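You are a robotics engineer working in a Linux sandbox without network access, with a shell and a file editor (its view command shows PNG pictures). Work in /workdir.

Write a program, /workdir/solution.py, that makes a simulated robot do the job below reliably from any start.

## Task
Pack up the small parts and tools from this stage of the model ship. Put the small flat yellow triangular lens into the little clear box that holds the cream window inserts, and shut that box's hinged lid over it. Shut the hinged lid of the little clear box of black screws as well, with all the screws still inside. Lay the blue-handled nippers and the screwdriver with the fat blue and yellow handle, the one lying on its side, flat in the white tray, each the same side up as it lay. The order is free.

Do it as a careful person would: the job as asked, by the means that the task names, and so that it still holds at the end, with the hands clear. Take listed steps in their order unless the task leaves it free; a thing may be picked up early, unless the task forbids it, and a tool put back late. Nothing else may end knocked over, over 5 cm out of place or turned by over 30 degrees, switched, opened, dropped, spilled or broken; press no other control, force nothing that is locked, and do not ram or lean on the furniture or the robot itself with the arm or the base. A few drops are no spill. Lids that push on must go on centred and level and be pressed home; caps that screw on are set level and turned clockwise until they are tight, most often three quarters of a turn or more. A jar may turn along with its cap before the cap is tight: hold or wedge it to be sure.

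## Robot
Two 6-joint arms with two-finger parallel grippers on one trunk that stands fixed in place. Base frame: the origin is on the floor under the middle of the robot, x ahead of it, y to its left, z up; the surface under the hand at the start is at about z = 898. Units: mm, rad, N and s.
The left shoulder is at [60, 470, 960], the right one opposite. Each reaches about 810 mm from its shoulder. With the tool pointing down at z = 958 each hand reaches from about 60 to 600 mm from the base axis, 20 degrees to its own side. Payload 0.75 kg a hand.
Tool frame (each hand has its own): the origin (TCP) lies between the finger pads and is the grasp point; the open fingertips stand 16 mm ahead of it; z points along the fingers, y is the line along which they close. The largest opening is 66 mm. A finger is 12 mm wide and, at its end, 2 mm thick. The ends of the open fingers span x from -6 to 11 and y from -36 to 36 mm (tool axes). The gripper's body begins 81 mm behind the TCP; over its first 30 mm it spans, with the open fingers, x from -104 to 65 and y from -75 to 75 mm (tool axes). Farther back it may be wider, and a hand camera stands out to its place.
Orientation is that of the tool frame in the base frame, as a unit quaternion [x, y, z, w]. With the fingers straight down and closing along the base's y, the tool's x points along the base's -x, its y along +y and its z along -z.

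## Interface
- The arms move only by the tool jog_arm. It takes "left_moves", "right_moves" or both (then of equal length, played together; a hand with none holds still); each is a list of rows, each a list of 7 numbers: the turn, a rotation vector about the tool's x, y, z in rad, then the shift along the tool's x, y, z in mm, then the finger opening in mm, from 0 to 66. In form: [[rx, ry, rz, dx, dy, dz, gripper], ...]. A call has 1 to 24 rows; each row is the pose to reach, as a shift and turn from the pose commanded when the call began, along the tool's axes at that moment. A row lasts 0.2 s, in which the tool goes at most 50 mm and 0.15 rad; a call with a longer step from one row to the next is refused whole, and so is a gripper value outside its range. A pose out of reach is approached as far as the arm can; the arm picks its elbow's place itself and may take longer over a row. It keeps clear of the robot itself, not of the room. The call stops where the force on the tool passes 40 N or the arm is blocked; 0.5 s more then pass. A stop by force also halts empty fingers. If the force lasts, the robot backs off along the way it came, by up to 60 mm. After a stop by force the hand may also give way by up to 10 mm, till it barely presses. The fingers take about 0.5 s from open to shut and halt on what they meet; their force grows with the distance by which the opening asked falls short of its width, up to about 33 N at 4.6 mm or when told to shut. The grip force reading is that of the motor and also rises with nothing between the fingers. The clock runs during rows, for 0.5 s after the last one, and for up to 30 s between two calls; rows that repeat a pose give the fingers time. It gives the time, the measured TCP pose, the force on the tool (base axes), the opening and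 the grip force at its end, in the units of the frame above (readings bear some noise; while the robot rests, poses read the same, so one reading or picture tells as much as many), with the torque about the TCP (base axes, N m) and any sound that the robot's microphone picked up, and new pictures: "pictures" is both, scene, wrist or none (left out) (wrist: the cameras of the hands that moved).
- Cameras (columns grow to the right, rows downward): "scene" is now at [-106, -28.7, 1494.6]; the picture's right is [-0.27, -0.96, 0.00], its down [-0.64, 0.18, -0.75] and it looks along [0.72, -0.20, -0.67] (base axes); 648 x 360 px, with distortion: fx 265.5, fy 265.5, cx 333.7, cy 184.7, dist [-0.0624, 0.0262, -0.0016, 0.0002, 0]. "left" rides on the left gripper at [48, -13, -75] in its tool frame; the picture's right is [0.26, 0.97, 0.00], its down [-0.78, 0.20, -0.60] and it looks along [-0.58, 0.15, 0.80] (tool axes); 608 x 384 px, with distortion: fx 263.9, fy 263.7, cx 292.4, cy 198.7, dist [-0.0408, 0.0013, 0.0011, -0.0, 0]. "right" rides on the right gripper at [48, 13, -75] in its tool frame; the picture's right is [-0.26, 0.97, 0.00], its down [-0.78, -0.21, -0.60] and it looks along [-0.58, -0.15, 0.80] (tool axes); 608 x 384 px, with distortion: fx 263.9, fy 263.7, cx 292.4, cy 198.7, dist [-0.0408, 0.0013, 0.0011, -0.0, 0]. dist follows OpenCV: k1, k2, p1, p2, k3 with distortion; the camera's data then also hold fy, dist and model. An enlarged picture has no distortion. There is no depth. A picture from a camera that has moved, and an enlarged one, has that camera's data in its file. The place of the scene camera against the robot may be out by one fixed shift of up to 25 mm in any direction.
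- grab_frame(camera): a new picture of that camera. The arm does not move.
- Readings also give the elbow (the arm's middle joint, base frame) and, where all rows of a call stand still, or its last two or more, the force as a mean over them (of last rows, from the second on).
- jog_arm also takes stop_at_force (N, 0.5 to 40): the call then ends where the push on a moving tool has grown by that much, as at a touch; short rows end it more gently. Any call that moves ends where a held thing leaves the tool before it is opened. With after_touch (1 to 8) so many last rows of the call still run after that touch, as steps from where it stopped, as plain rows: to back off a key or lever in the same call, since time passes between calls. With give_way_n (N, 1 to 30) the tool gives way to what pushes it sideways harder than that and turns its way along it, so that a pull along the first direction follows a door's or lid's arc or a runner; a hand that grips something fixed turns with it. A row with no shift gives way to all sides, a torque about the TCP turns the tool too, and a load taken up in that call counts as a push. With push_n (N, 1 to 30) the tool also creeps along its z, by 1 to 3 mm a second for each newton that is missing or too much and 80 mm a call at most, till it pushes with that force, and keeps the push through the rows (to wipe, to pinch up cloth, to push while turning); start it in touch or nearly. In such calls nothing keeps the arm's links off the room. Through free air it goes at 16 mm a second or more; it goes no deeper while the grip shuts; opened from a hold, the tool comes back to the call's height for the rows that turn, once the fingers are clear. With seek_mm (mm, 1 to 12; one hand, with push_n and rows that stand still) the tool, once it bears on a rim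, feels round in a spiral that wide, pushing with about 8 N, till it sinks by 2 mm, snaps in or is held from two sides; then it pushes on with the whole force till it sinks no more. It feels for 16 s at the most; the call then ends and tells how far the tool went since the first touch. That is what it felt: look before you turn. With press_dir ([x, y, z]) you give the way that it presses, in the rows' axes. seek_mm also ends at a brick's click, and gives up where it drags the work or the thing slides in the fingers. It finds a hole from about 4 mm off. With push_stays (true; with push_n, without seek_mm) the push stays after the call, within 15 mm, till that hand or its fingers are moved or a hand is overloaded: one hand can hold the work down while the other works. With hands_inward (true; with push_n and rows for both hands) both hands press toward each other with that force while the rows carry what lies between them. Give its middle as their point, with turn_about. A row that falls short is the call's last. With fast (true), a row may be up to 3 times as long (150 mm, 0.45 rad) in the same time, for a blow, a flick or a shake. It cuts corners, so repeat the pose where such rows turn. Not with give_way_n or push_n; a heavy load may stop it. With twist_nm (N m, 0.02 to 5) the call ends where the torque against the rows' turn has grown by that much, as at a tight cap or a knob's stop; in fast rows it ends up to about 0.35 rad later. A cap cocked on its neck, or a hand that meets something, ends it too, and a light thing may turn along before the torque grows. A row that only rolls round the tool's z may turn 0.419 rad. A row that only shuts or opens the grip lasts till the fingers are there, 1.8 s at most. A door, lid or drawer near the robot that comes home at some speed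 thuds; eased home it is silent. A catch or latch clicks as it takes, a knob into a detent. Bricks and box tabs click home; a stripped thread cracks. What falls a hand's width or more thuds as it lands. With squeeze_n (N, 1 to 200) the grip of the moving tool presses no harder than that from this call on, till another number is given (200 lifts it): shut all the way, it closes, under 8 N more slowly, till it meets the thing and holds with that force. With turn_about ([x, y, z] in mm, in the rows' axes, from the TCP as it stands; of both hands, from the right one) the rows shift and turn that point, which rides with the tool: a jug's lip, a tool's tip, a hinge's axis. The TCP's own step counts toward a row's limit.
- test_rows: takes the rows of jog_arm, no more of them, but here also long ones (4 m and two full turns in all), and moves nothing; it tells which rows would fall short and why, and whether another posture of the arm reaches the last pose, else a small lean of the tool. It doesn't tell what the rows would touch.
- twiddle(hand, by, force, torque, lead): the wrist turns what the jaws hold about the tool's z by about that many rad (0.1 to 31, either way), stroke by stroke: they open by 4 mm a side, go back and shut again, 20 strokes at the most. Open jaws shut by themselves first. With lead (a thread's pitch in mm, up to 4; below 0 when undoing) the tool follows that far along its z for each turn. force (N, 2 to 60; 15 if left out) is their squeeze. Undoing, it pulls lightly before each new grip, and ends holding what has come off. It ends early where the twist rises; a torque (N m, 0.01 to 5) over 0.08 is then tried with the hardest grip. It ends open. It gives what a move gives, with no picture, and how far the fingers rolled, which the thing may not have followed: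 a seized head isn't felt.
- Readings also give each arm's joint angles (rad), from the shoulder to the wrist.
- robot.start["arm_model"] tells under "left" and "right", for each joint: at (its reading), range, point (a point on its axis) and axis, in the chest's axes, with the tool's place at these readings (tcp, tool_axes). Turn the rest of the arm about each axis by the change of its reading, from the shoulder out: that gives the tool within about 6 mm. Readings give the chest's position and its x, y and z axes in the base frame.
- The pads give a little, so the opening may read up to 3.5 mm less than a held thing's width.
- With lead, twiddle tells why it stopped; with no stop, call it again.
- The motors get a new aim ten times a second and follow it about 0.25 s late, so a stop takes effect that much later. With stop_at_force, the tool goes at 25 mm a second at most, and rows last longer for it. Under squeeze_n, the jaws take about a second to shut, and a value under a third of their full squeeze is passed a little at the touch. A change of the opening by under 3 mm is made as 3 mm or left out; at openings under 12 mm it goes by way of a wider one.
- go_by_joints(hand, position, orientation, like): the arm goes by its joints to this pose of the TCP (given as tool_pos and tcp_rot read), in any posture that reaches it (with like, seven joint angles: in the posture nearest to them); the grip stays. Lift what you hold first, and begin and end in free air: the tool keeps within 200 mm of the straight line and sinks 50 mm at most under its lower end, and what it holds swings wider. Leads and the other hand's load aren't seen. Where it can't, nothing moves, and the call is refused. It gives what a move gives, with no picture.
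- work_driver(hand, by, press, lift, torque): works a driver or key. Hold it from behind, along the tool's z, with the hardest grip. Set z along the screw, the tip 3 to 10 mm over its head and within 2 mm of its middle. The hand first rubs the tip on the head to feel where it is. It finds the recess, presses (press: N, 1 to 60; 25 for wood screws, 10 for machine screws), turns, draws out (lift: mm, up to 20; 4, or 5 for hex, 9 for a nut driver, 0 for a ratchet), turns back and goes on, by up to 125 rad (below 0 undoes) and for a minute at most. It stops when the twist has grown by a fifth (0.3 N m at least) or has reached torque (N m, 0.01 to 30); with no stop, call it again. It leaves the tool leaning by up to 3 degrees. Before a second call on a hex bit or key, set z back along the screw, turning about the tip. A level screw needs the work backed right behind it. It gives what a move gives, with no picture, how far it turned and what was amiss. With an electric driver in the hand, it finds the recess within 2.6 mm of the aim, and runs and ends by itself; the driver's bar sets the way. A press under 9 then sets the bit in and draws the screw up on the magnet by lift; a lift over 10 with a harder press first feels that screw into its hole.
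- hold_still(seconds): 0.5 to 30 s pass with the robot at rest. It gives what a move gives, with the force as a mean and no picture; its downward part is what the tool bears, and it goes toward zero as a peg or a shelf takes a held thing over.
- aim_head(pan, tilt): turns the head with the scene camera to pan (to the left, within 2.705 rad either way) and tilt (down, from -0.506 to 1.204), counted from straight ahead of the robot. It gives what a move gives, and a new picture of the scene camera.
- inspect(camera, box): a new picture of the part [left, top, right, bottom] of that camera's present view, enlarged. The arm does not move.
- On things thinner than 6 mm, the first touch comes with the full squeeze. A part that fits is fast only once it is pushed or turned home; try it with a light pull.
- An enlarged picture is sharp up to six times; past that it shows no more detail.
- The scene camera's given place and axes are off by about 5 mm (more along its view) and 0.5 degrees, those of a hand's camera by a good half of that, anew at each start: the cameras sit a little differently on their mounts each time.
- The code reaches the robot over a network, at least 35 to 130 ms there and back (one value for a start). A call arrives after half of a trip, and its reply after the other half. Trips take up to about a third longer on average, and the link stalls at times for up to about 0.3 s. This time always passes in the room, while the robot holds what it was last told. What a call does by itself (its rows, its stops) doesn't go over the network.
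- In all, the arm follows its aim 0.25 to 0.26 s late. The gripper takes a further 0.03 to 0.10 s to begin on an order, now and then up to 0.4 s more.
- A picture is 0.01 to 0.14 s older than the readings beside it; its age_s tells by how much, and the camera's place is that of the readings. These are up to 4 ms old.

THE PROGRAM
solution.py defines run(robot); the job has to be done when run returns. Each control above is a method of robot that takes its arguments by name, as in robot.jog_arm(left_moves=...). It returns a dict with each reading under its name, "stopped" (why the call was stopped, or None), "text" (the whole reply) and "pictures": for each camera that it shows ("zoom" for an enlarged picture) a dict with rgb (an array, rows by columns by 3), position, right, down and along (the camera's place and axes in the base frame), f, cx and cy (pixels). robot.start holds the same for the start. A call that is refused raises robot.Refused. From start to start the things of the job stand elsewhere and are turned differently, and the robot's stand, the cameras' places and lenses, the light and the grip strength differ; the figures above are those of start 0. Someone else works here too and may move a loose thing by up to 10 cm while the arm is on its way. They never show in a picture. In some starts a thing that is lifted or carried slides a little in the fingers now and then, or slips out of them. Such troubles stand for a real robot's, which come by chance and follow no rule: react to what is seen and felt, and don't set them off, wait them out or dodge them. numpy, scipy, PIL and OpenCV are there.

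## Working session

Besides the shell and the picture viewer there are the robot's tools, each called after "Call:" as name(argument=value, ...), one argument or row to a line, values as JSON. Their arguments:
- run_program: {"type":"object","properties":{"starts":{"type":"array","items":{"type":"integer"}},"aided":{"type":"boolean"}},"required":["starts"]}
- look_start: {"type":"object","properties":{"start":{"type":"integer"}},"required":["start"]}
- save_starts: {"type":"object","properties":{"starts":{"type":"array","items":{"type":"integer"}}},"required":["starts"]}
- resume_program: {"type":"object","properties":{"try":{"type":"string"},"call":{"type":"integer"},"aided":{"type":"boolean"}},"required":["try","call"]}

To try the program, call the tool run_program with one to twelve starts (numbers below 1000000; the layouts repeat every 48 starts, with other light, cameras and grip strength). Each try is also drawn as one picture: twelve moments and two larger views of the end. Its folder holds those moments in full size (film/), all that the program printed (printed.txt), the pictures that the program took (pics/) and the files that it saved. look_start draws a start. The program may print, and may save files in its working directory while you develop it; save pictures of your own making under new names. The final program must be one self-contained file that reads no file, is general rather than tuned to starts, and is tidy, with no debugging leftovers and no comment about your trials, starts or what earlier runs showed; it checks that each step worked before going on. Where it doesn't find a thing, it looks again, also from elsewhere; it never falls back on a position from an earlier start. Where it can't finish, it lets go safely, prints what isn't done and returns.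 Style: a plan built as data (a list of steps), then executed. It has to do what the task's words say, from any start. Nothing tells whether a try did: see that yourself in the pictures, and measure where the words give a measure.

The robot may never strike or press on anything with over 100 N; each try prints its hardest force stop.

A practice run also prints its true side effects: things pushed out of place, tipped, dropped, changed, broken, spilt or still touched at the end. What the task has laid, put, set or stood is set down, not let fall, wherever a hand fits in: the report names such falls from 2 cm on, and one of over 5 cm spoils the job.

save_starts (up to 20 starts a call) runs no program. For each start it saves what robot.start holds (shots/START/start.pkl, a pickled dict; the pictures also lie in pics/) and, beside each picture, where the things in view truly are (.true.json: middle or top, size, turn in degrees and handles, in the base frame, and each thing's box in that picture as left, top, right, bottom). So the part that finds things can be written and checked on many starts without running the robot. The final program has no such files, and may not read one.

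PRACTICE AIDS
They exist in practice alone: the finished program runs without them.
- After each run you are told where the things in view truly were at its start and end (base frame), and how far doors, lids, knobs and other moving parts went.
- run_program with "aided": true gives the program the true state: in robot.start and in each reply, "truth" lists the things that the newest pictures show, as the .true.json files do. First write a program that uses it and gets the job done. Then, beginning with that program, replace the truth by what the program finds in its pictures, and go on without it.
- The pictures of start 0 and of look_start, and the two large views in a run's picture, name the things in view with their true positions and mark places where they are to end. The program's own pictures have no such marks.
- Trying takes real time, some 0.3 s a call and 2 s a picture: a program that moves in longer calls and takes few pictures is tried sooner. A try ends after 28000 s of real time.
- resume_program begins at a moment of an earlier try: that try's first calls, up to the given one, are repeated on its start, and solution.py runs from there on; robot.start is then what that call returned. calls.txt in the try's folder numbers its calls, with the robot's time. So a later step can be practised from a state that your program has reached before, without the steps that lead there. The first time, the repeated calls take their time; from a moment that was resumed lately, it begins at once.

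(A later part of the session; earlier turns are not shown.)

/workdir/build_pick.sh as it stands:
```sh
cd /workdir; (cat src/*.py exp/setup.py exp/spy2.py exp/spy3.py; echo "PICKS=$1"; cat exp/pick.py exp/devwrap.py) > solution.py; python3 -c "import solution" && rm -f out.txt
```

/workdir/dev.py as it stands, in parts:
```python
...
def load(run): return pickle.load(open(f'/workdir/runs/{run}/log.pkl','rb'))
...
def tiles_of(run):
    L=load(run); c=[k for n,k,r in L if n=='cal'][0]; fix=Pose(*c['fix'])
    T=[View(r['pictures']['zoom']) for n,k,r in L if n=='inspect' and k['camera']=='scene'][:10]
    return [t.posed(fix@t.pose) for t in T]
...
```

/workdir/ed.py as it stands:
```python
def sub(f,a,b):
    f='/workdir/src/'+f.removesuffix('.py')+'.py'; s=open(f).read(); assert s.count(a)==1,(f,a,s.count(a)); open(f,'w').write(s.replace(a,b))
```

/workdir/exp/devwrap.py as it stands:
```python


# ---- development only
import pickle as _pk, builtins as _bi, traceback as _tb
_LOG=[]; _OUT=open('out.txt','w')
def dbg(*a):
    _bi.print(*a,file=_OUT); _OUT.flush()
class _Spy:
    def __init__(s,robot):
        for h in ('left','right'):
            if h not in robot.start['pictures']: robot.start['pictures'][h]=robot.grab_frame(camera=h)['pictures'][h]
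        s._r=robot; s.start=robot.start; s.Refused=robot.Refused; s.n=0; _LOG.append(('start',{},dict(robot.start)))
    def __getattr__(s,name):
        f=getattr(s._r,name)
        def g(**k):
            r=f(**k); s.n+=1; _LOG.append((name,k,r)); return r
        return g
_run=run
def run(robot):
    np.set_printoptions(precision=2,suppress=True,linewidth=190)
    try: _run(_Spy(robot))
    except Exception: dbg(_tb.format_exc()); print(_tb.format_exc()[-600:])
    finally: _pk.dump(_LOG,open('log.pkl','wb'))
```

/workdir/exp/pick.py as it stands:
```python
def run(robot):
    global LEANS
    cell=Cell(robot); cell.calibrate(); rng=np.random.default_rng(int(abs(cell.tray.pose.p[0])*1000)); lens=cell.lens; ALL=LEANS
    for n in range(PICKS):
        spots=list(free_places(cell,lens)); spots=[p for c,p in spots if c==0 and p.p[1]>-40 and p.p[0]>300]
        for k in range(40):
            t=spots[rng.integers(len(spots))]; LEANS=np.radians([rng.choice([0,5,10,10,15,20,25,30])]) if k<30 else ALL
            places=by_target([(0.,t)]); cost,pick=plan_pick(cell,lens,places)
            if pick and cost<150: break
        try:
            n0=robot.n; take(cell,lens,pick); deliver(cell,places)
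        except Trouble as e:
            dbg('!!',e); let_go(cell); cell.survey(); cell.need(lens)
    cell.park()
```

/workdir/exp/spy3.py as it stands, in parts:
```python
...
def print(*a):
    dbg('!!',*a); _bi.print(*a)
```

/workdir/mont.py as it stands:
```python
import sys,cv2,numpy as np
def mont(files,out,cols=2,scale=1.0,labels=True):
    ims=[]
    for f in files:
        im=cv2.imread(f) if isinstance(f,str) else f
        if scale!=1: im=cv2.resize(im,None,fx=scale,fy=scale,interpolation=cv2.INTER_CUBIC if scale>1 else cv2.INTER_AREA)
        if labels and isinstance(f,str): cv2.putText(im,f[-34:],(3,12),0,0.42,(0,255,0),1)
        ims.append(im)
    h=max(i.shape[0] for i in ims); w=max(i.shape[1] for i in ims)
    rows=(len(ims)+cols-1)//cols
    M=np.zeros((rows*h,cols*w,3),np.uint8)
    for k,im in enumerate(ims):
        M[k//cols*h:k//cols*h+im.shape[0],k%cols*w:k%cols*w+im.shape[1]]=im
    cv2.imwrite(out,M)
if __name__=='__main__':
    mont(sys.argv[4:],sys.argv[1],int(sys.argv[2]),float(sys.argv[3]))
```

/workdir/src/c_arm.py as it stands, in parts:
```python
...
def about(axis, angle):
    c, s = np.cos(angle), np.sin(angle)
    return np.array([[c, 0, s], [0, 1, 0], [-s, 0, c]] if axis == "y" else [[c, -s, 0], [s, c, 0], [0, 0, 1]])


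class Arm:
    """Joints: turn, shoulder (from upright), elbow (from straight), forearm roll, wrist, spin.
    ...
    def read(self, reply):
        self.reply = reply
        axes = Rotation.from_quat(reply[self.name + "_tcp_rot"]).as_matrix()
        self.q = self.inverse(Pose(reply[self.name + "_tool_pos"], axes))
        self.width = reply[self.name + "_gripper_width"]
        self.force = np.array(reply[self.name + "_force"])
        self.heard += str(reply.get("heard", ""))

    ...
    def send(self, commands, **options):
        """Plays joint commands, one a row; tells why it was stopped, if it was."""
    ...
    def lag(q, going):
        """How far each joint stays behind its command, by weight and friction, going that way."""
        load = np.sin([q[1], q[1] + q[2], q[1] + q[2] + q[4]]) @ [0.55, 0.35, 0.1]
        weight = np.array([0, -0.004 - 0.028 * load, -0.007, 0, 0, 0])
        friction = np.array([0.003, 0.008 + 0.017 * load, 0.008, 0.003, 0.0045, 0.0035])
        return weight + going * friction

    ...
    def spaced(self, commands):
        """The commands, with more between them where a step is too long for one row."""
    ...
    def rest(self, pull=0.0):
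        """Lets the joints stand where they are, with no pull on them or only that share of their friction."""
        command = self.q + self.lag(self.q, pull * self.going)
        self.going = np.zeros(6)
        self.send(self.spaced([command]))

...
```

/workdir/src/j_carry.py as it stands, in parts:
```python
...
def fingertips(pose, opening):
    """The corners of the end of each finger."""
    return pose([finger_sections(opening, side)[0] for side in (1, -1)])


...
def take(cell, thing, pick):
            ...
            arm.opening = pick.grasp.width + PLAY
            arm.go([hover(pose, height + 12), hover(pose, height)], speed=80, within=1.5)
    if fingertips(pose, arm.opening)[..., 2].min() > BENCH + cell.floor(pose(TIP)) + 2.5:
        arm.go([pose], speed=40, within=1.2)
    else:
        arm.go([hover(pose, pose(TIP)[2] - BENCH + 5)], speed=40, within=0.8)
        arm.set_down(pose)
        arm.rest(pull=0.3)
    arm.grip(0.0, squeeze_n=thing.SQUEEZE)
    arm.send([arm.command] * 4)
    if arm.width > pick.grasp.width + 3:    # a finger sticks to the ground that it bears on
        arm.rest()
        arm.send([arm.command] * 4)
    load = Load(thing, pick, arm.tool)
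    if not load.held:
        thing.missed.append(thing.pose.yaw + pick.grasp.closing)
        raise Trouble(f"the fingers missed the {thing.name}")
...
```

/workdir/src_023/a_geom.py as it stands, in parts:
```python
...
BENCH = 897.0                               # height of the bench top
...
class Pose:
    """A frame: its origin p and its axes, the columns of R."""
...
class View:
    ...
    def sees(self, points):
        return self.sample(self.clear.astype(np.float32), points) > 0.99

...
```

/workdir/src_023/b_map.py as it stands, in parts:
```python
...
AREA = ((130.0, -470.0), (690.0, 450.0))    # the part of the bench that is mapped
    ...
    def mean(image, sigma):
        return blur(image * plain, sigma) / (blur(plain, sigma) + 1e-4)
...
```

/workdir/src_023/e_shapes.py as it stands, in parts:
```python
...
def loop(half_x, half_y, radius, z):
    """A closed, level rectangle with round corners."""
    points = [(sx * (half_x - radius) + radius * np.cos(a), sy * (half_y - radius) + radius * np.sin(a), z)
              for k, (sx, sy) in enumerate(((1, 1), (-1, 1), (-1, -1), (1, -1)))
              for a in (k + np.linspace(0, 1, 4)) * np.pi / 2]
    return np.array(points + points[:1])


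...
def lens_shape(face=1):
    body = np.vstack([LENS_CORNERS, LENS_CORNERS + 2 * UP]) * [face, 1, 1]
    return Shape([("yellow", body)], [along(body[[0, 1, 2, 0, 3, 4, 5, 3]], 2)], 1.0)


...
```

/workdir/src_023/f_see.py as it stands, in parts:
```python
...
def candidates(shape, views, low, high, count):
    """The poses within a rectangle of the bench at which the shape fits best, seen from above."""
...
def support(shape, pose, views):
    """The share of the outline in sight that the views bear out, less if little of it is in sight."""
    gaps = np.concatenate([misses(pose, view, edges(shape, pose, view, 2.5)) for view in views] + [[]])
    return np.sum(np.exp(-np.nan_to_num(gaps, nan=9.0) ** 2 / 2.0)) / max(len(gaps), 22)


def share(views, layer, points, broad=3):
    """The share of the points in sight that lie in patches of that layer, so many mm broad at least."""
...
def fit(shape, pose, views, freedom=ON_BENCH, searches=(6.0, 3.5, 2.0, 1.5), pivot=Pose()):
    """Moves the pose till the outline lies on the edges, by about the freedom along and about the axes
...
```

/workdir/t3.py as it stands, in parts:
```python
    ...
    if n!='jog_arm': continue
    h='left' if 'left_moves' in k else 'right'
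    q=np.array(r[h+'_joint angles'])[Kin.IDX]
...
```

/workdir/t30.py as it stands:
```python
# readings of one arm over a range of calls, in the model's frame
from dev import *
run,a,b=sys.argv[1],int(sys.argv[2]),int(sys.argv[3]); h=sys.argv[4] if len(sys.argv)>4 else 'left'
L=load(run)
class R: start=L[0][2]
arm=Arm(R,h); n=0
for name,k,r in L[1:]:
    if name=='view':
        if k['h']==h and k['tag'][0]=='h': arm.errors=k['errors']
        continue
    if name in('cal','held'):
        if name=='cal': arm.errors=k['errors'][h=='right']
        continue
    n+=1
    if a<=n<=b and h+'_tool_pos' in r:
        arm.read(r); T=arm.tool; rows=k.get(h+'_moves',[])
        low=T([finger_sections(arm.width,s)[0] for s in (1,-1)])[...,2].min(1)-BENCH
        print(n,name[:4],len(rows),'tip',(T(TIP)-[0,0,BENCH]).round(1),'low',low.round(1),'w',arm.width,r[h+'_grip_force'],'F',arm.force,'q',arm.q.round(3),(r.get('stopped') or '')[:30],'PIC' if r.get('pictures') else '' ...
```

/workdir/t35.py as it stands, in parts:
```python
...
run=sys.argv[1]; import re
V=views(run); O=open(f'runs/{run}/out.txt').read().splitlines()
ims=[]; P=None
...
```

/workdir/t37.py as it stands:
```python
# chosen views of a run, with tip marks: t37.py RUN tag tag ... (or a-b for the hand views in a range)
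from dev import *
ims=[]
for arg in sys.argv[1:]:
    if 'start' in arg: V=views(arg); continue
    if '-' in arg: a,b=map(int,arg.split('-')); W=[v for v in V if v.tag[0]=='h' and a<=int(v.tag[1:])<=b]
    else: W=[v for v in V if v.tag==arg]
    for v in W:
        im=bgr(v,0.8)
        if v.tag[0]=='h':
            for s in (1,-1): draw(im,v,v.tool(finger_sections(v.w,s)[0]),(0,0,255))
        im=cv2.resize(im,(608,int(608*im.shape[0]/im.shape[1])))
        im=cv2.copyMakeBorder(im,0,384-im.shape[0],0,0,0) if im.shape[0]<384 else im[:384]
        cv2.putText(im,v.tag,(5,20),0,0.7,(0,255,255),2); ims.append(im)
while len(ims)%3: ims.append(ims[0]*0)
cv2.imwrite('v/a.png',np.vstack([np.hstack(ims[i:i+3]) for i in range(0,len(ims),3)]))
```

```bash
cd /workdir && cat > t38.py <<'E'
# each lens grip: the lowest fingertip height and force before and after shutting, and where on the finger the lens is
from dev import *
import re
out=[]
for run in sorted(sum([glob.glob(f'runs/{a}_start*') for a in sys.argv[1:]],[])):
    L=load(run[5:]); T_=open(run+'/out.txt').read().splitlines(); takes=[]
    for i,l in enumerate(T_):
        if l.startswith('take') and 'lens' in l:
            t=[m for m in T_[i+1:i+5] if m.startswith(' touch')]
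            if t: takes.append((int(l.split()[1]),np.array([float(x) for x in t[0][t[0].index('[')+1:-1].split()]),l[l.index('['):]))
    class R: start=L[0][2]
    arms={h:Arm(R,h) for h in('left','right')}; n=0; rows=[]
    for name,k,r in L[1:]:
        if name=='view':
            if k['tag'][0]=='h': arms[k['h']].errors=k['errors']
            continue
        if name in('cal','held'):
            if name=='cal':
                for i,h in enumerate(arms): arms[h].errors=k['errors'][i]
            continue
        n+=1
        h='left' if 'left_moves' in k else 'right' if 'right_moves' in k else None
        if not h: continue
        a=arms[h]; a.read(r); T=a.tool
        rows.append((n,k.get('squeeze_n'),fingertips(T,a.width)[...,2].min()-BENCH,a.force[2],a.width,T,r['stopped']))
    for i,x in enumerate(rows):
        if x[1]==15 and [t for t in takes if t[0]<x[0]]:
            j=i+1
            while j<len(rows)-1 and rows[j][2]<rows[i+1][2]+8: j+=1
            ok=rows[j][4]>10 and not rows[j][6]; tk=[t for t in takes if t[0]<x[0]][-1]
            T=rows[i+1][5]; off=tk[1]+T.p-rows[i-1][5].p; xh=T.R[:,0]*[1,1,0]; xh/=np.linalg.norm(xh)
            lean=np.arcsin(-T.R[2,0])
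            out.append((round(np.degrees(lean)/5)*5,-off@xh,run[5:].replace('_start','_'),x[0],rows[i+1][2]-min(y[2] for y in rows[i-3:i]),rows[i-1][3],rows[i+1][3],rows[i+1][4],tk[2],ok))
for o in sorted(out):
    if o[4]<0.8 and o[7]<22: print('%3d x%+.1f %s:%d up %.1f F %.0f>%.0f w %.1f'%o[:8],'' if o[9] else 'FAIL',end='\n' if not o[9] else '| ')
E
python3 t38.py 018 020 021 023 024
```

```text
-25 x+0.0 021_96:158 up -0.0 F 10>4 w 0.0 FAIL
-10 x-1.7 023_111:197 up 0.0 F 20>13 w 19.6 | -10 x-0.8 020_68:109 up 0.4 F -1>1 w 15.4 |  -5 x+0.5 021_105:266 up 0.8 F 20>18 w 2.3 |  -5 x+1.1 021_101:125 up 0.1 F 13>8 w 19.3 |   0 x-1.8 023_99:128 up -0.1 F 18>15 w 16.1 |   0 x-1.0 021_101:83 up 0.1 F 13>9 w 16.2 |   0 x-0.9 018_30:115 up -0.2 F 13>10 w 15.9 |   0 x-0.9 023_111:157 up 0.4 F 16>9 w 16.0 |   0 x-0.8 021_105:127 up 0.6 F 19>16 w 2.3 |   0 x-0.8 023_96:84 up -0.1 F 11>8 w 16.0 |   0 x-0.7 023_104:143 up 0.0 F 10>6 w 16.2 |   0 x-0.6 018_23:134 up 0.2 F 1>2 w 15.6 |   0 x-0.6 023_105:93 up 0.0 F 16>12 w 16.1 |   0 x-0.6 021_96:85 up -0.1 F 11>13 w 16.1 |   0 x-0.5 021_108:87 up 0.1 F 11>7 w 15.4 |   0 x-0.4 023_111:85 up 0.2 F 21>23 w 19.6 |   0 x-0.3 021_104:83 up 0.1 F 7>3 w 15.8 |   0 x-0.2 018_34:123 up 0.0 F 14>4 w 16.1 |   0 x-0.1 021_105:85 up 0.3 F 2>5 w 16.1 |   0 x-0.0 020_55:143 up 0.1 F 16>8 w 15.5 |   0 x+0.1 021_102:84 up -0.3 F 10>6 w 16.0 |   0 x+0.2 021_105:220 up -0.1 F 18>15 w 2.3 |   0 x+0.2 020_78:115 up 0.0 F 3>2 w 16.2 |   0 x+0.3 023_104:82 up 0.0 F 8>8 w 16.2 |   0 x+0.3 020_77:136 up -0.0 F 12>11 w 16.2 |   0 x+0.4 018_27:111 up 0.1 F 16>9 w 16.0 |   0 x+0.4 023_104:188 up 0.2 F 7>-0 w 15.5 |   0 x+0.5 021_105:172 up 0.4 F 17>13 w 2.3 |   0 x+0.5 021_98:106 up -0.2 F 1>3 w 15.6 |   0 x+0.6 018_76:111 up -0.0 F 7>8 w 15.5 |   0 x+0.6 021_105:151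 up 0.3 F 19>15 w 2.3 |   0 x+0.8 021_105:197 up 0.5 F 20>18 w 2.1 |   0 x+0.9 021_105:242 up 0.1 F 15>16 w 2.3 |   0 x+0.9 020_59:111 up -0.0 F 21>20 w 15.6 |   0 x+0.9 018_26:110 up 0.2 F 6>4 w 16.1 |   0 x+0.9 018_31:111 up -0.1 F 14>4 w 16.0 |   0 x+1.1 023_99:168 up -0.1 F 16>11 w 19.5 |   0 x+1.6 018_35:112 up 0.1 F 2>3 w 15.9 |   5 x-0.5 023_96:127 up -0.1 F 7>13 w 16.1 |   5 x-0.2 024_96:142 up -0.2 F 5>4 w 16.0 |   5 x+0.1 021_96:234 up -0.1 F 12>8 w 15.7 |   5 x+0.2 023_114:84 up 0.0 F 11>11 w 15.5 |   5 x+0.4 018_32:177 up 0.0 F 5>0 w 19.4 |   5 x+0.8 024_96:233 up 0.0 F 5>2 w 15.5 |   5 x+1.0 018_18:117 up 0.2 F 9>10 w 15.4 |   5 x+1.2 020_68:131 up -0.2 F 14>9 w 16.1 |   5 x+1.4 018_17:221 up 0.1 F 3>8 w 16.0 |   5 x+3.5 023_114:121 up -0.0 F 1>4 w 15.5 |  10 x-0.4 024_17:113 up 0.5 F -1>1 w 16.2 |  10 x-0.3 024_105:87 up 0.0 F 5>5 w 15.9 FAIL
 10 x-0.3 018_17:140 up -1.3 F 3>3 w 0.0 FAIL
 10 x+0.3 023_96:163 up 0.5 F -2>0 w 16.0 FAIL
 10 x+0.4 020_80:137 up 0.7 F 1>1 w 19.2 |  10 x+0.4 023_105:251 up 0.4 F 2>-1 w 15.4 |  10 x+0.9 021_96:269 up 0.2 F 7>10 w 16.1 |  10 x+1.0 024_105:137 up 0.1 F -0>1 w 15.4 |  10 x+1.0 023_96:187 up 0.1 F 2>0 w 16.0 FAIL
 10 x+1.3 023_96:210 up 0.1 F 14>8 w 16.1 |  10 x+1.4 020_58:113 up 0.1 F 10>6 w 15.6 |  10 x+1.7 018_17:167 up -1.0 F 5>1 w 0.0 FAIL
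 15 x-2.0 024_96:268 up 0.0 F 3>2 w 19.2 FAIL
 15 x-1.7 024_96:209 up 0.0 F 4>5 w 15.8 FAIL
 15 x-1.6 024_96:176 up 0.1 F 5>2 w 16.0 |  15 x-0.8 024_17:200 up -0.1 F 1>2 w 15.7 FAIL
 15 x-0.8 024_105:284 up 0.1 F 8>4 w 15.4 FAIL
 15 x-0.0 024_105:190 up 0.4 F 2>2 w 15.4 |  15 x+0.2 018_32:118 up 0.1 F 10>4 w 19.4 |  15 x+0.3 018_17:111 up 0.5 F 18>-3 w 0.0 FAIL
 15 x+0.4 023_105:135 up 0.0 F 12>11 w 15.4 |  15 x+0.7 018_24:115 up 0.3 F 13>10 w 19.4 |  15 x+1.1 023_114:160 up 0.0 F 12>8 w 16.1 |  15 x+1.2 020_52:121 up 0.0 F 9>8 w 16.1 |  15 x+1.4 020_65:116 up 0.0 F 16>14 w 16.3 |  15 x+1.4 023_111:244 up 0.2 F 12>12 w 15.4 |  15 x+1.9 024_105:341 up 0.4 F 3>5 w 15.4 |  15 x+2.1 020_59:146 up 0.2 F 3>4 w 19.4 |  20 x-0.7 024_96:115 up 0.0 F 5>2 w 15.5 FAIL
 20 x+0.7 024_105:309 up 0.0 F 2>2 w 15.4 |  20 x+1.0 024_17:141 up 0.0 F 2>0 w 16.0 |  20 x+1.3 020_55:110 up 0.4 F -2>2 w 15.5 |  20 x+1.5 023_105:204 up 0.0 F 13>10 w 15.0 FAIL
 25 x+1.6 024_105:223 up 0.2 F 6>2 w 19.3 |  25 x+1.8 020_73:117 up 0.5 F 17>10 w 19.1 |  30 x+0.8 024_96:347 up 0.3 F 0>0 w 15.5 |  30 x+1.0 024_96:315 up 0.1 F 2>-0 w 15.4 |  30 x+1.0 024_17:295 up 0.2 F 2>2 w 16.0 |  30 x+1.3 020_51:114 up 0.2 F 14>7 w 15.5 |  30 x+1.3 024_17:223 up 0.1 F 3>1 w 16.0 |  30 x+1.8 020_70:110 up 0.0 F 15>9 w 19.5 |  40 x+0.4 023_99:85 up 0.0 F -5>0 w 15.4 |  40 x+2.5 021_96:210 up -0.3 F 11>11 w 0.0 FAIL
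```

```bash
cd /workdir && python3 - <<'E'
from ed import sub
sub('j_carry','''        arm.rest(pull=0.3)
''','')
sub('c_arm','''    def rest(self, pull=0.0):
        """Lets the joints stand where they are, with no pull on them or only that share of their friction."""
        command = self.q + self.lag(self.q, pull * self.going)
        self.going = np.zeros(6)
        self.send(self.spaced([command]))
''','''    def rest(self):
        """Lets the joints stand where they are, with no pull on them."""
        self.going = np.zeros(6)
        self.send(self.spaced([self.q + self.lag(self.q, self.going)]))
''')
sub('j_carry','np.clip(pick.lean / 0.4, -1, 1) * 3.2','np.clip(pick.lean / 0.22, -1, 1) * 3.2')
E
sh build_pick.sh 10
```

```text
(no output)
```

Call:
run_program(
  starts=[96,105,17],
)

```text
start 96: the program ran to its end; ended at 546 s after 349 calls; force stops 0; side effects: none; picture: runs/025_start96/film.png
truly, at the start (base frame, mm): yellow lens middle [396.0, 116.0, 898.0], turned 36.0 degrees; window box middle [477.0, 83.0, 905.0], turned 158.0 degrees; window box lid middle [463.0, 47.0, 939.0], turned to 105.0 degrees (shut 0.0, open 150.0); screw box lid middle [477.0, -110.0, 938.0], turned to 105.0 degrees (shut 0.0, open 178.0); sprue nippers middle [560.0, -130.0, 902.0], turned -90.0 degrees; parts tray top [480.0, -260.0, 900.0], turned 0.0 degrees; cross-head screwdriver middle [371.0, -170.0, 910.0], turned -17.0 degrees; screw box middle [440.0, -110.0, 905.0], turned -90.0 degrees; window insert middle [458.0, 75.0, 903.0], turned -28.0 degrees; parts tray middle [480.0, -260.0, 907.0], turned 0.0 degrees; window insert middle [468.0, 100.0, 903.0], turned -78.0 degrees; window insert middle [470.0, 70.0,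 903.0], turned -63.0 degrees; window insert middle [477.0, 85.0, 903.0], turned -113.0 degrees; window insert middle [481.0, 97.0, 903.0], turned -27.0 degrees; nipper handle middle [515.0, -139.0, 901.0], turned to -0.0 degrees (shut 0.0, open 16.0); strip of black tape middle [599.0, -261.0, 900.0], turned -90.0 degrees
truly, at the end (base frame, mm): yellow lens middle [308.0, 5.0, 898.0], turned 0.0 degrees; window box middle [477.0, 83.0, 905.0], turned 158.0 degrees; window box lid middle [463.0, 47.0, 939.0], turned to 105.0 degrees (shut 0.0, open 150.0); screw box lid middle [477.0, -110.0, 938.0], turned to 105.0 degrees (shut 0.0, open 178.0); sprue nippers middle [560.0, -130.0, 902.0], turned -90.0 degrees; parts tray top [480.0, -260.0, 900.0], turned 0.0 degrees; cross-head screwdriver middle [371.0, -170.0, 910.0], turned -17.0 degrees; bridge deck middle [398.0, 613.0, 907.0], turned -90.0 degrees; parts tray middle [480.0, -260.0, 907.0], turned 0.0 degrees; small screw middle [423.0, -126.0, 903.0], turned 139.0 degrees; water bottle cap middle [400.0, 810.0, 1051.0], turned -90.0 degrees; small screw middle [432.0, -126.0, 903.0], turned -31.0 degrees; small screw middle [424.0, -118.0, 903.0], turned -78.0 degrees; pipette middle [593.0, 408.0, 905.0], turned 8.0 degrees; model holder stand middle [610.0, -542.0, 930.0], turned -90.0 degrees; small screw middle [440.0, -126.0, 903.0], turned -60.0 degrees
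truly, parts that move: window box lid turns from 0 (shut) to 150 (open) degrees: 105 at the start, 105 to 105 on the way, 105 at the end; screw box lid turns from 0 (shut) to 178 (open) degrees: 105 at the start, 105 to 105 on the way, 105 at the end; nipper handle turns from 0 (shut) to 16 (open) degrees: -0 at the start, -0 to -0 on the way, -0 at the end; work light key slides from 0 (shut) to 1 (open) mm: -0 at the start, -0 to -0 on the way, -0 at the end; remote number 8 key slides from 0 (shut) to 1 (open) mm: -0 at the start, -0 to -0 on the way, -0 at the end; tweezers leg turns from 0 (shut) to 5 (open) degrees: -0 at the start, -0 to -0 on the way, -0 at the end; remote number 9 key slides from 0 (shut) to 1 (open) mm: -0 at the start, -0 to -0 on the way, -0 at the end; remote number 7 key slides from 0 (shut) to 1 (open) mm: -0 at the start, -0 to -0 on the way, -0 at the end

start 105: the program ran to its end; ended at 598 s after 385 calls; force stops 0; side effects: none; picture: runs/025_start105/film.png
truly, at the start (base frame, mm): yellow lens middle [293.0, 61.0, 898.0], turned 10.0 degrees; window box middle [397.0, 78.0, 905.0], turned -23.0 degrees; window box lid middle [412.0, 113.0, 939.0], turned to 105.0 degrees (shut 0.0, open 150.0); screw box lid middle [427.0, -10.0, 938.0], turned to 105.0 degrees (shut 0.0, open 178.0); sprue nippers middle [510.0, -30.0, 902.0], turned -90.0 degrees; parts tray top [430.0, -160.0, 900.0], turned 0.0 degrees; cross-head screwdriver middle [321.0, -70.0, 910.0], turned -17.0 degrees; window insert middle [383.0, 83.0, 903.0], turned 80.0 degrees; window insert middle [379.0, 70.0, 903.0], turned 144.0 degrees; window insert middle [390.0, 97.0, 903.0], turned 109.0 degrees; window insert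 middle [397.0, 76.0, 903.0], turned 65.0 degrees; window insert middle [393.0, 64.0, 903.0], turned 151.0 degrees; window insert middle [405.0, 91.0, 903.0], turned 115.0 degrees; window insert middle [405.0, 60.0, 903.0], turned 100.0 degrees; screw box middle [390.0, -10.0, 905.0], turned -90.0 degrees; window insert middle [410.0, 70.0, 903.0], turned 104.0 degrees
truly, at the end (base frame, mm): yellow lens middle [384.0, 183.0, 898.0], turned -63.0 degrees; window box middle [397.0, 78.0, 905.0], turned -23.0 degrees; window box lid middle [412.0, 113.0, 939.0], turned to 105.0 degrees (shut 0.0, open 150.0); screw box lid middle [427.0, -10.0, 938.0], turned to 105.0 degrees (shut 0.0, open 178.0); sprue nippers middle [510.0, -30.0, 902.0], turned -90.0 degrees; parts tray top [430.0, -160.0, 900.0], turned 0.0 degrees; cross-head screwdriver middle [321.0, -70.0, 910.0], turned -17.0 degrees; port frame screw middle [254.0, -636.0, 913.0], turned to 0.0 degrees (shut 0.0, open 3240.0); metal ship frame middle [335.0, -680.0, 903.0], turned -90.0 degrees; starboard frame screw middle [254.0, -724.0, 913.0], turned to 0.0 degrees (shut 0.0, open 3240.0); bridge deck middle [348.0, 713.0, 907.0], turned -90.0 degrees; model holder stand middle [560.0, -442.0, 930.0], turned -90.0 degrees; pipette middle [543.0, 508.0, 905.0], turned 8.0 degrees; black pigment tub middle [534.0, -589.0, 922.0], turned -90.0 degrees; parts tray middle [430.0, -160.0, 907.0], turned 0.0 degrees; cable clip middle [557.0, 405.0, 906.0], turned -62.0 degrees
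truly, parts that move: window box lid turns from 0 (shut) to 150 (open) degrees: 105 at the start, 105 to 105 on the way, 105 at the end; screw box lid turns from 0 (shut) to 178 (open) degrees: 105 at the start, 105 to 105 on the way, 105 at the end; nipper handle turns from 0 (shut) to 16 (open) degrees: -0 at the start, -0 to -0 on the way, -0 at the end; work light key slides from 0 (shut) to 1 (open) mm: -0 at the start, -0 to -0 on the way, -0 at the end; tweezers leg turns from 0 (shut) to 5 (open) degrees: -0 at the start, -0 to -0 on the way, -0 at the end; remote number 6 key slides from 0 (shut) to 1 (open) mm: -0 at the start, -0 to -0 on the way, -0 at the end; port frame screw turns from 0 (shut) to 3240 (open) degrees: 0 at the start, 0 to 0 on the way, 0 at the end; starboard frame screw turns from 0 (shut) to 3240 (open) degrees: 0 at the start, 0 to 0 on the way, 0 at the end

start 17: the program ran to its end; ended at 441 s after 298 calls; force stops 0; side effects: none; picture: runs/025_start17/film.png
truly, at the start (base frame, mm): yellow lens middle [453.0, 48.0, 898.0], turned 141.0 degrees; window box middle [343.0, 117.0, 905.0], turned 18.0 degrees; window box lid middle [331.0, 154.0, 939.0], turned to 105.0 degrees (shut 0.0, open 150.0); screw box lid middle [427.0, -110.0, 938.0], turned to 105.0 degrees (shut 0.0, open 178.0); sprue nippers middle [497.0, -94.0, 901.0], turned -98.0 degrees; parts tray top [430.0, -260.0, 900.0], turned 0.0 degrees; cross-head screwdriver middle [321.0, -170.0, 910.0], turned -17.0 degrees; window insert middle [329.0, 111.0, 903.0], turned 121.0 degrees; window insert middle [335.0, 99.0, 903.0], turned -174.0 degrees; window insert middle [325.0, 126.0, 903.0], turned 151.0 degrees; window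 insert middle [344.0, 116.0, 903.0], turned 107.0 degrees; window insert middle [349.0, 104.0, 903.0], turned -167.0 degrees; window insert middle [340.0, 132.0, 903.0], turned 157.0 degrees; window insert middle [361.0, 109.0, 903.0], turned 142.0 degrees; window insert middle [358.0, 120.0, 903.0], turned 146.0 degrees; window insert middle [352.0, 135.0, 903.0], turned -168.0 degrees
truly, at the end (base frame, mm): yellow lens middle [500.0, 179.0, 898.0], turned -173.0 degrees; window box middle [343.0, 117.0, 905.0], turned 18.0 degrees; window box lid middle [331.0, 154.0, 939.0], turned to 105.0 degrees (shut 0.0, open 150.0); screw box lid middle [427.0, -110.0, 938.0], turned to 105.0 degrees (shut 0.0, open 178.0); sprue nippers middle [497.0, -94.0, 901.0], turned -98.0 degrees; parts tray top [430.0, -260.0, 900.0], turned 0.0 degrees; cross-head screwdriver middle [321.0, -170.0, 910.0], turned -17.0 degrees; bridge deck middle [348.0, 613.0, 907.0], turned -90.0 degrees; parts tray middle [430.0, -260.0, 907.0], turned 0.0 degrees; white charging plug middle [527.0, 469.0, 900.0], turned 180.0 degrees; window insert middle [340.0, 132.0, 903.0], turned 157.0 degrees; window insert middle [352.0, 135.0, 903.0], turned -168.0 degrees; pipette middle [543.0, 408.0, 905.0], turned 8.0 degrees; small screw middle [373.0, -126.0, 903.0], turned 139.0 degrees; small screw middle [382.0, -126.0, 903.0], turned -31.0 degrees; small screw middle [374.0, -119.0, 903.0], turned -78.0 degrees
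truly, parts that move: window box lid turns from 0 (shut) to 150 (open) degrees: 105 at the start, 105 to 105 on the way, 105 at the end; screw box lid turns from 0 (shut) to 178 (open) degrees: 105 at the start, 105 to 105 on the way, 105 at the end; nipper handle turns from 0 (shut) to 16 (open) degrees: -0 at the start, -0 to -0 on the way, -0 at the end; tweezers leg turns from 0 (shut) to 5 (open) degrees: -0 at the start, -0 to -0 on the way, -0 at the end; lamp remote key slides from 0 (shut) to 1 (open) mm: -0 at the start, -0 to -0 on the way, -0 at the end; remote number 9 key slides from 0 (shut) to 1 (open) mm: -0 at the start, -0 to -0 on the way, -0 at the end; remote number 8 key slides from 0 (shut) to 1 (open) mm: -0 at the start, -0 to -0 on the way, -0 at the end; work light key slides from 0 (shut) to 1 (open) mm: -0 at the start, -0 to -0 on the way, -0 at the end
```

```bash
cd /workdir && sed -i 's/if o\[4\]<0.8 and o\[7\]<22: print/print/' t38.py && python3 t38.py 025 | sed 's/025_//g'; echo; grep -h "^!!" runs/025*/out.txt | cut -c1-100 | sort | uniq -c
```

```text
  0 x-0.3 96:109 up -0.2 F 9>12 w 16.1 |   0 x+0.5 105:269 up 0.0 F 16>12 w 15.4 |   5 x+1.1 96:81 up 0.2 F 16>11 w 19.5 |  10 x-0.9 96:259 up 0.0 F 11>8 w 15.4 |  10 x-0.7 96:330 up -0.1 F 8>8 w 16.0 |  10 x-0.5 96:193 up 0.0 F 14>4 w 16.1 |  10 x-0.3 17:189 up -0.2 F 11>10 w 19.3 |  10 x-0.3 105:303 up 0.1 F 14>12 w 16.1 |  10 x-0.3 105:206 up -0.2 F 7>6 w 19.3 |  10 x-0.2 96:135 up -0.0 F 13>12 w 16.1 |  10 x+0.6 96:294 up 0.2 F 13>9 w 19.5 |  15 x-1.1 96:224 up -0.1 F 12>12 w 16.1 |  15 x-0.1 105:172 up 0.1 F 16>7 w 19.3 |  15 x+0.4 105:114 up 0.1 F 14>10 w 19.3 |  15 x+1.3 17:219 up -0.1 F 6>8 w 19.3 |  20 x-0.3 96:170 up 2.8 F 13>1 w 0.0 FAIL
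 20 x-0.0 105:147 up 2.3 F 10>-3 w 0.0 FAIL
 25 x+1.4 105:240 up 0.3 F 9>9 w 19.3 |  25 x+1.9 17:85 up 0.0 F 9>9 w 16.2 |  30 x+0.7 105:366 up -0.2 F 11>13 w 15.4 |  30 x+1.5 105:84 up 0.1 F 13>8 w 15.4 |  30 x+1.8 17:125 up 0.1 F 12>6 w 16.0 | 
      2 !! the fingers missed the yellow lens
      1 !! the left hand was held up: stopped in row 3 (left hand): the held thing left the tool; the comman
      8 !! the yellow lens isn't where it was
      2 !! there is no way to the place for the yellow lens
```

```bash
cd /workdir && python3 t30.py 025_start96 166 173 | cut -c1-150; python3 t30.py 025_start105 143 149 | cut -c1-150; grep -B4 -A3 "isn't where" runs/025*/out.txt | cut -d/ -f2,3 | sed 's/025_start//; s/.out.txt//' | cut -c1-120 | head -70
```

```text
166 jog_ 1 tip [359.6  -0.5  16.2] low [14.6 14.4] w 28.0 0.1 F [-1.9  3.5 -1.2] q [-0.98  0.72  1.1  -0.03  1.02 -0.01]  PIC
167 jog_ 2 tip [362.1  -4.8   6.9] low [5.2 5.2] w 28.0 0.1 F [-10.5  14.6   0.3] q [-0.98  0.74  1.09 -0.04  1.   -0.01]  
168 jog_ 2 tip [362.6  -4.9   2.1] low [0.4 0.3] w 28.0 0.2 F [ 2.1 -1.9 12.6] q [-0.98  0.74  1.1  -0.03  0.98 -0.02]  
169 jog_ 1 tip [362.6  -4.9   2.1] low [0.4 0.3] w 28.0 0.0 F [ 0.9 -1.4 13. ] q [-0.98  0.74  1.1  -0.03  0.98 -0.02]  
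170 jog_ 3 tip [365.1  -4.6   2.6] low [0.9 0.9] w 9.7 14.3 F [ 6.2 -9.5  5.1] q [-0.97  0.74  1.1  -0.04  0.98 -0.01] stopped in row 2 (left hand):  
171 jog_ 4 tip [365.6  -4.3   4.9] low [3.2 3.2] w 0.0 22.2 F [0.5 0.2 1.2] q [-0.97  0.74  1.09 -0.03  0.98 -0.01]  
172 jog_ 6 tip [351.7  21.1  96.1] low [94.3 94.3] w 0.0 21.0 F [ 0.3 -2.8 -7.5] q [-0.97  0.56  1.08 -0.03  1.15 -0.01]  
173 jog_ 15 tip [205.4 430.5 200.8] low [200.7 200.7] w 0.0 21.0 F [ 4.1 -1.6 -5.8] q [-0.2  -0.44  1.75 -0.03  1.85 -0.29]  
143 jog_ 1 tip [501.2  91.2   4.5] low [2.9 2.8] w 28.1 0.0 F [-0.9  1.6 -8.7] q [-0.81  0.93  0.77  0.32  1.29 -1.08]  
144 jog_ 1 tip [501.7  90.7   7.5] low [5.8 5.8] w 28.1 0.1 F [-10.5   9.6  -4.8] q [-0.81  0.93  0.76  0.32  1.29 -1.08]  
145 jog_ 2 tip [503.1  91.1   2.6] low [0.8 1. ] w 28.5 0.9 F [ 0.5 -3.7  9.3] q [-0.81  0.93  0.77  0.32  1.28 -1.08]  
146 jog_ 1 tip [503.   91.1   2.6] low [0.8 0.9] w 28.5 1.0 F [ 2.7 -4.7 10.4] q [-0.81  0.93  0.78  0.33  1.27 -1.09]  
147 jog_ 3 tip [503.   92.    4.4] low [2.8 2.8] w 0.0 20.6 F [-12.   12.6  -3.4] q [-0.81  0.93  0.77  0.33  1.28 -1.09] stopped in row 3 (left hand)
148 jog_ 4 tip [503.1  92.    4.8] low [3.1 3.1] w 0.0 20.4 F [-10.2  11.2  -3.3] q [-0.81  0.93  0.77  0.33  1.28 -1.08]  
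149 jog_ 7 tip [473.6  86.9  96.3] low [94.5 94.5] w 0.0 21.0 F [ 1.6  0.2 -8.4] q [-0.85  0.81  0.68  0.32  1.47 -1.07]  
105- plan yellow lens 11 0.2s
105-take 328 yellow lens left lean 0 roll 0 flip 3 [-4. -0.  1.]
105- glance low lens 20 0.99 [322.1  57.4   0. ] -89 d [-0.8 -0.1] -0.7   
105- glance low lens 20 0.00 [322.1  57.4   0. ] -89 d [0. 0.] 0.0   
105:!! the yellow lens isn't where it was
105- find low lens 25 0.00 [322.1  57.4   0. ] -89 d [0. 0.] 0.0   
105- find low lens None 0.97 [254.   76.5   0. ] -88 d [-68.1  19.1] 1.3   
105-== survey 353 missing []
--
17- plan yellow lens 39 0.0s
17-take 149 yellow lens left lean 10 roll 0 flip 3 [ 3. -2.  1.]
17- glance low lens 20 0.99 [491.5 161.5   0. ] 143 d [-0.2 -0. ] 0.0   
17- glance low lens 20 0.00 [491.5 161.5   0. ] 143 d [0. 0.] 0.0   
17:!! the yellow lens isn't where it was
17- find low lens 25 0.00 [491.5 161.5   0. ] 143 d [0. 0.] 0.0   
17- find low lens None 0.95 [452.4 212.9   0. ] 144 d [-39.1  51.4] 0.1   
17-== survey 174 missing []
--
17- plan yellow lens inf 0.0s
17- plan yellow lens 35 0.0s
17-take 246 yellow lens left lean 15 roll 0 flip 3 [-4. -0.  1.]
17- glance low lens 20 0.18 [505.2 176.7   0. ] 180 d [0. 0.] 0.0   
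17:!! the yellow lens isn't where it was
17- find low lens 25 0.96 [504.7 179.3   0. ] -174 d [-0.6  2.6] 6.4   
17-== survey 256 missing []
17- plan yellow lens inf 0.0s
17- plan yellow lens 52 0.0s
17-take 256 yellow lens left lean 25 roll 0 flip 0 [ 3. -2.  1.]
17- glance low lens 20 -0.12 [504.7 179.3   0. ] -174 d [0. 0.] 0.0   
17:!! the yellow lens isn't where it was
17-== survey 267 missing []
17- plan yellow lens inf 0.0s
17- plan yellow lens inf 0.0s
17- plan yellow lens 21 0.0s
17-take 267 yellow lens left lean 10 roll 0 flip 3 [-4. -0.  1.]
17- glance low lens 20 0.12 [504.6 179.3   0. ] -173 d [0. 0.] 0.0   
17:!! the yellow lens isn't where it was
17-== survey 276 missing []
17- plan yellow lens 104 0.1s
17-take 276 yellow lens left lean 30 roll 0 flip 0 [ 3. -2.  1.]
17- glance low lens 20 -0.04 [504.6 179.3   0. ] -173 d [0. 0.] 0.0   
17:!! the yellow lens isn't where it was
17-== survey 287 missing []
17- plan yellow lens 61 0.0s
17-take 287 yellow lens left lean 5 roll 0 flip 3 [ 3. -2.  1.]
17- glance low lens 20 0.11 [504.6 179.3   0. ] -173 d [0. 0.] 0.0   
17:!! the yellow lens isn't where it was
17-== survey 298 missing []
--
96-release 271 [303.8 148.7   0.9] low 0.9
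96- plan yellow lens 53 0.0s
96-take 273 yellow lens left lean 25 roll 0 flip 0 [-4. -0.  1.]
96- glance low lens 20 0.26 [303.8 148.9   0. ] -90 d [0. 0.] 0.0   
96:!! the yellow lens isn't where it was
96-== survey 284 missing []
96- plan yellow lens 31 0.1s
96-take 284 yellow lens left lean 10 roll 0 flip 0 [ 3. -2.  1.]
```

```bash
cd /workdir && python3 t37.py 025_start17 246-275 025_start96 273-292
```

```text
(no output)
```

View /workdir/v/a.png

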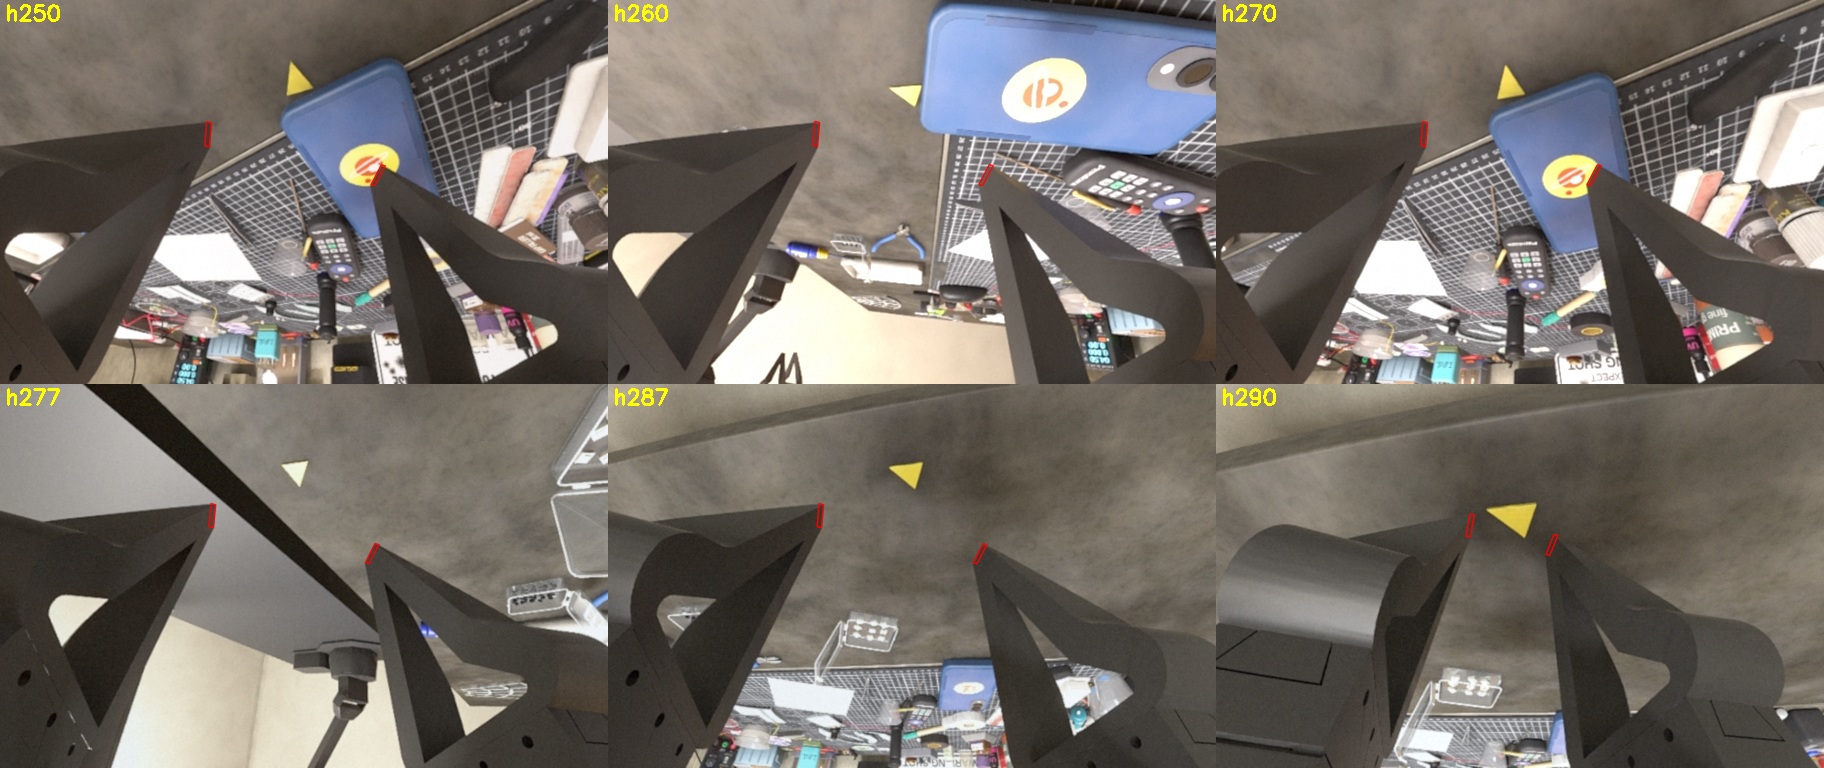

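```bash
cd /workdir && cat > t39.py <<'E'
# false lens candidates in the scene tiles: bare support and the share of blue round them
from dev import *
res=[]
for run in sorted(glob.glob('runs/020_start*')+glob.glob('runs/018_start*')):
    T=tiles_of(run[5:]); sh=lens_shape(); l=[x for x in open(run+'/out.txt') if x.startswith(' find tray')][0]
    tx=float(l[l.index('[')+1:].split()[0]); r=[]
    for g in candidates(sh,T,AREA[0],(tx+140,AREA[1][1]),8):
        V=[v for v in T if v.sees(g(sh.skin)).mean()>0.1]
        s=max(support(lens_shape(f),fit(lens_shape(f),g@Pose(R=about('z',k*2*np.pi/3)),V),V) for f in(1,-1) for k in range(3))
        r.append((round(float(s),2),round(float(share(V,'blue',g(loop(18,18,12,1)))),2)))
    res.append(sorted(r)[::-1][1:2])
print(sorted(sum(res,[]))[::-1])
E
python3 t39.py
```

```text
[(0.72, 0.13), (0.7, 0.1), (0.69, 0.24), (0.69, 0.2), (0.69, 0.18), (0.68, 0.18), (0.68, 0.18), (0.68, 0.16), (0.67, 0.2), (0.67, 0.19), (0.67, 0.18), (0.67, 0.18), (0.67, 0.17), (0.66, 0.18), (0.66, 0.18), (0.65, 0.19), (0.65, 0.19), (0.65, 0.18), (0.64, 0.25), (0.64, 0.24), (0.64, 0.19), (0.64, 0.18), (0.62, 0.18), (0.61, 0.2)]
```

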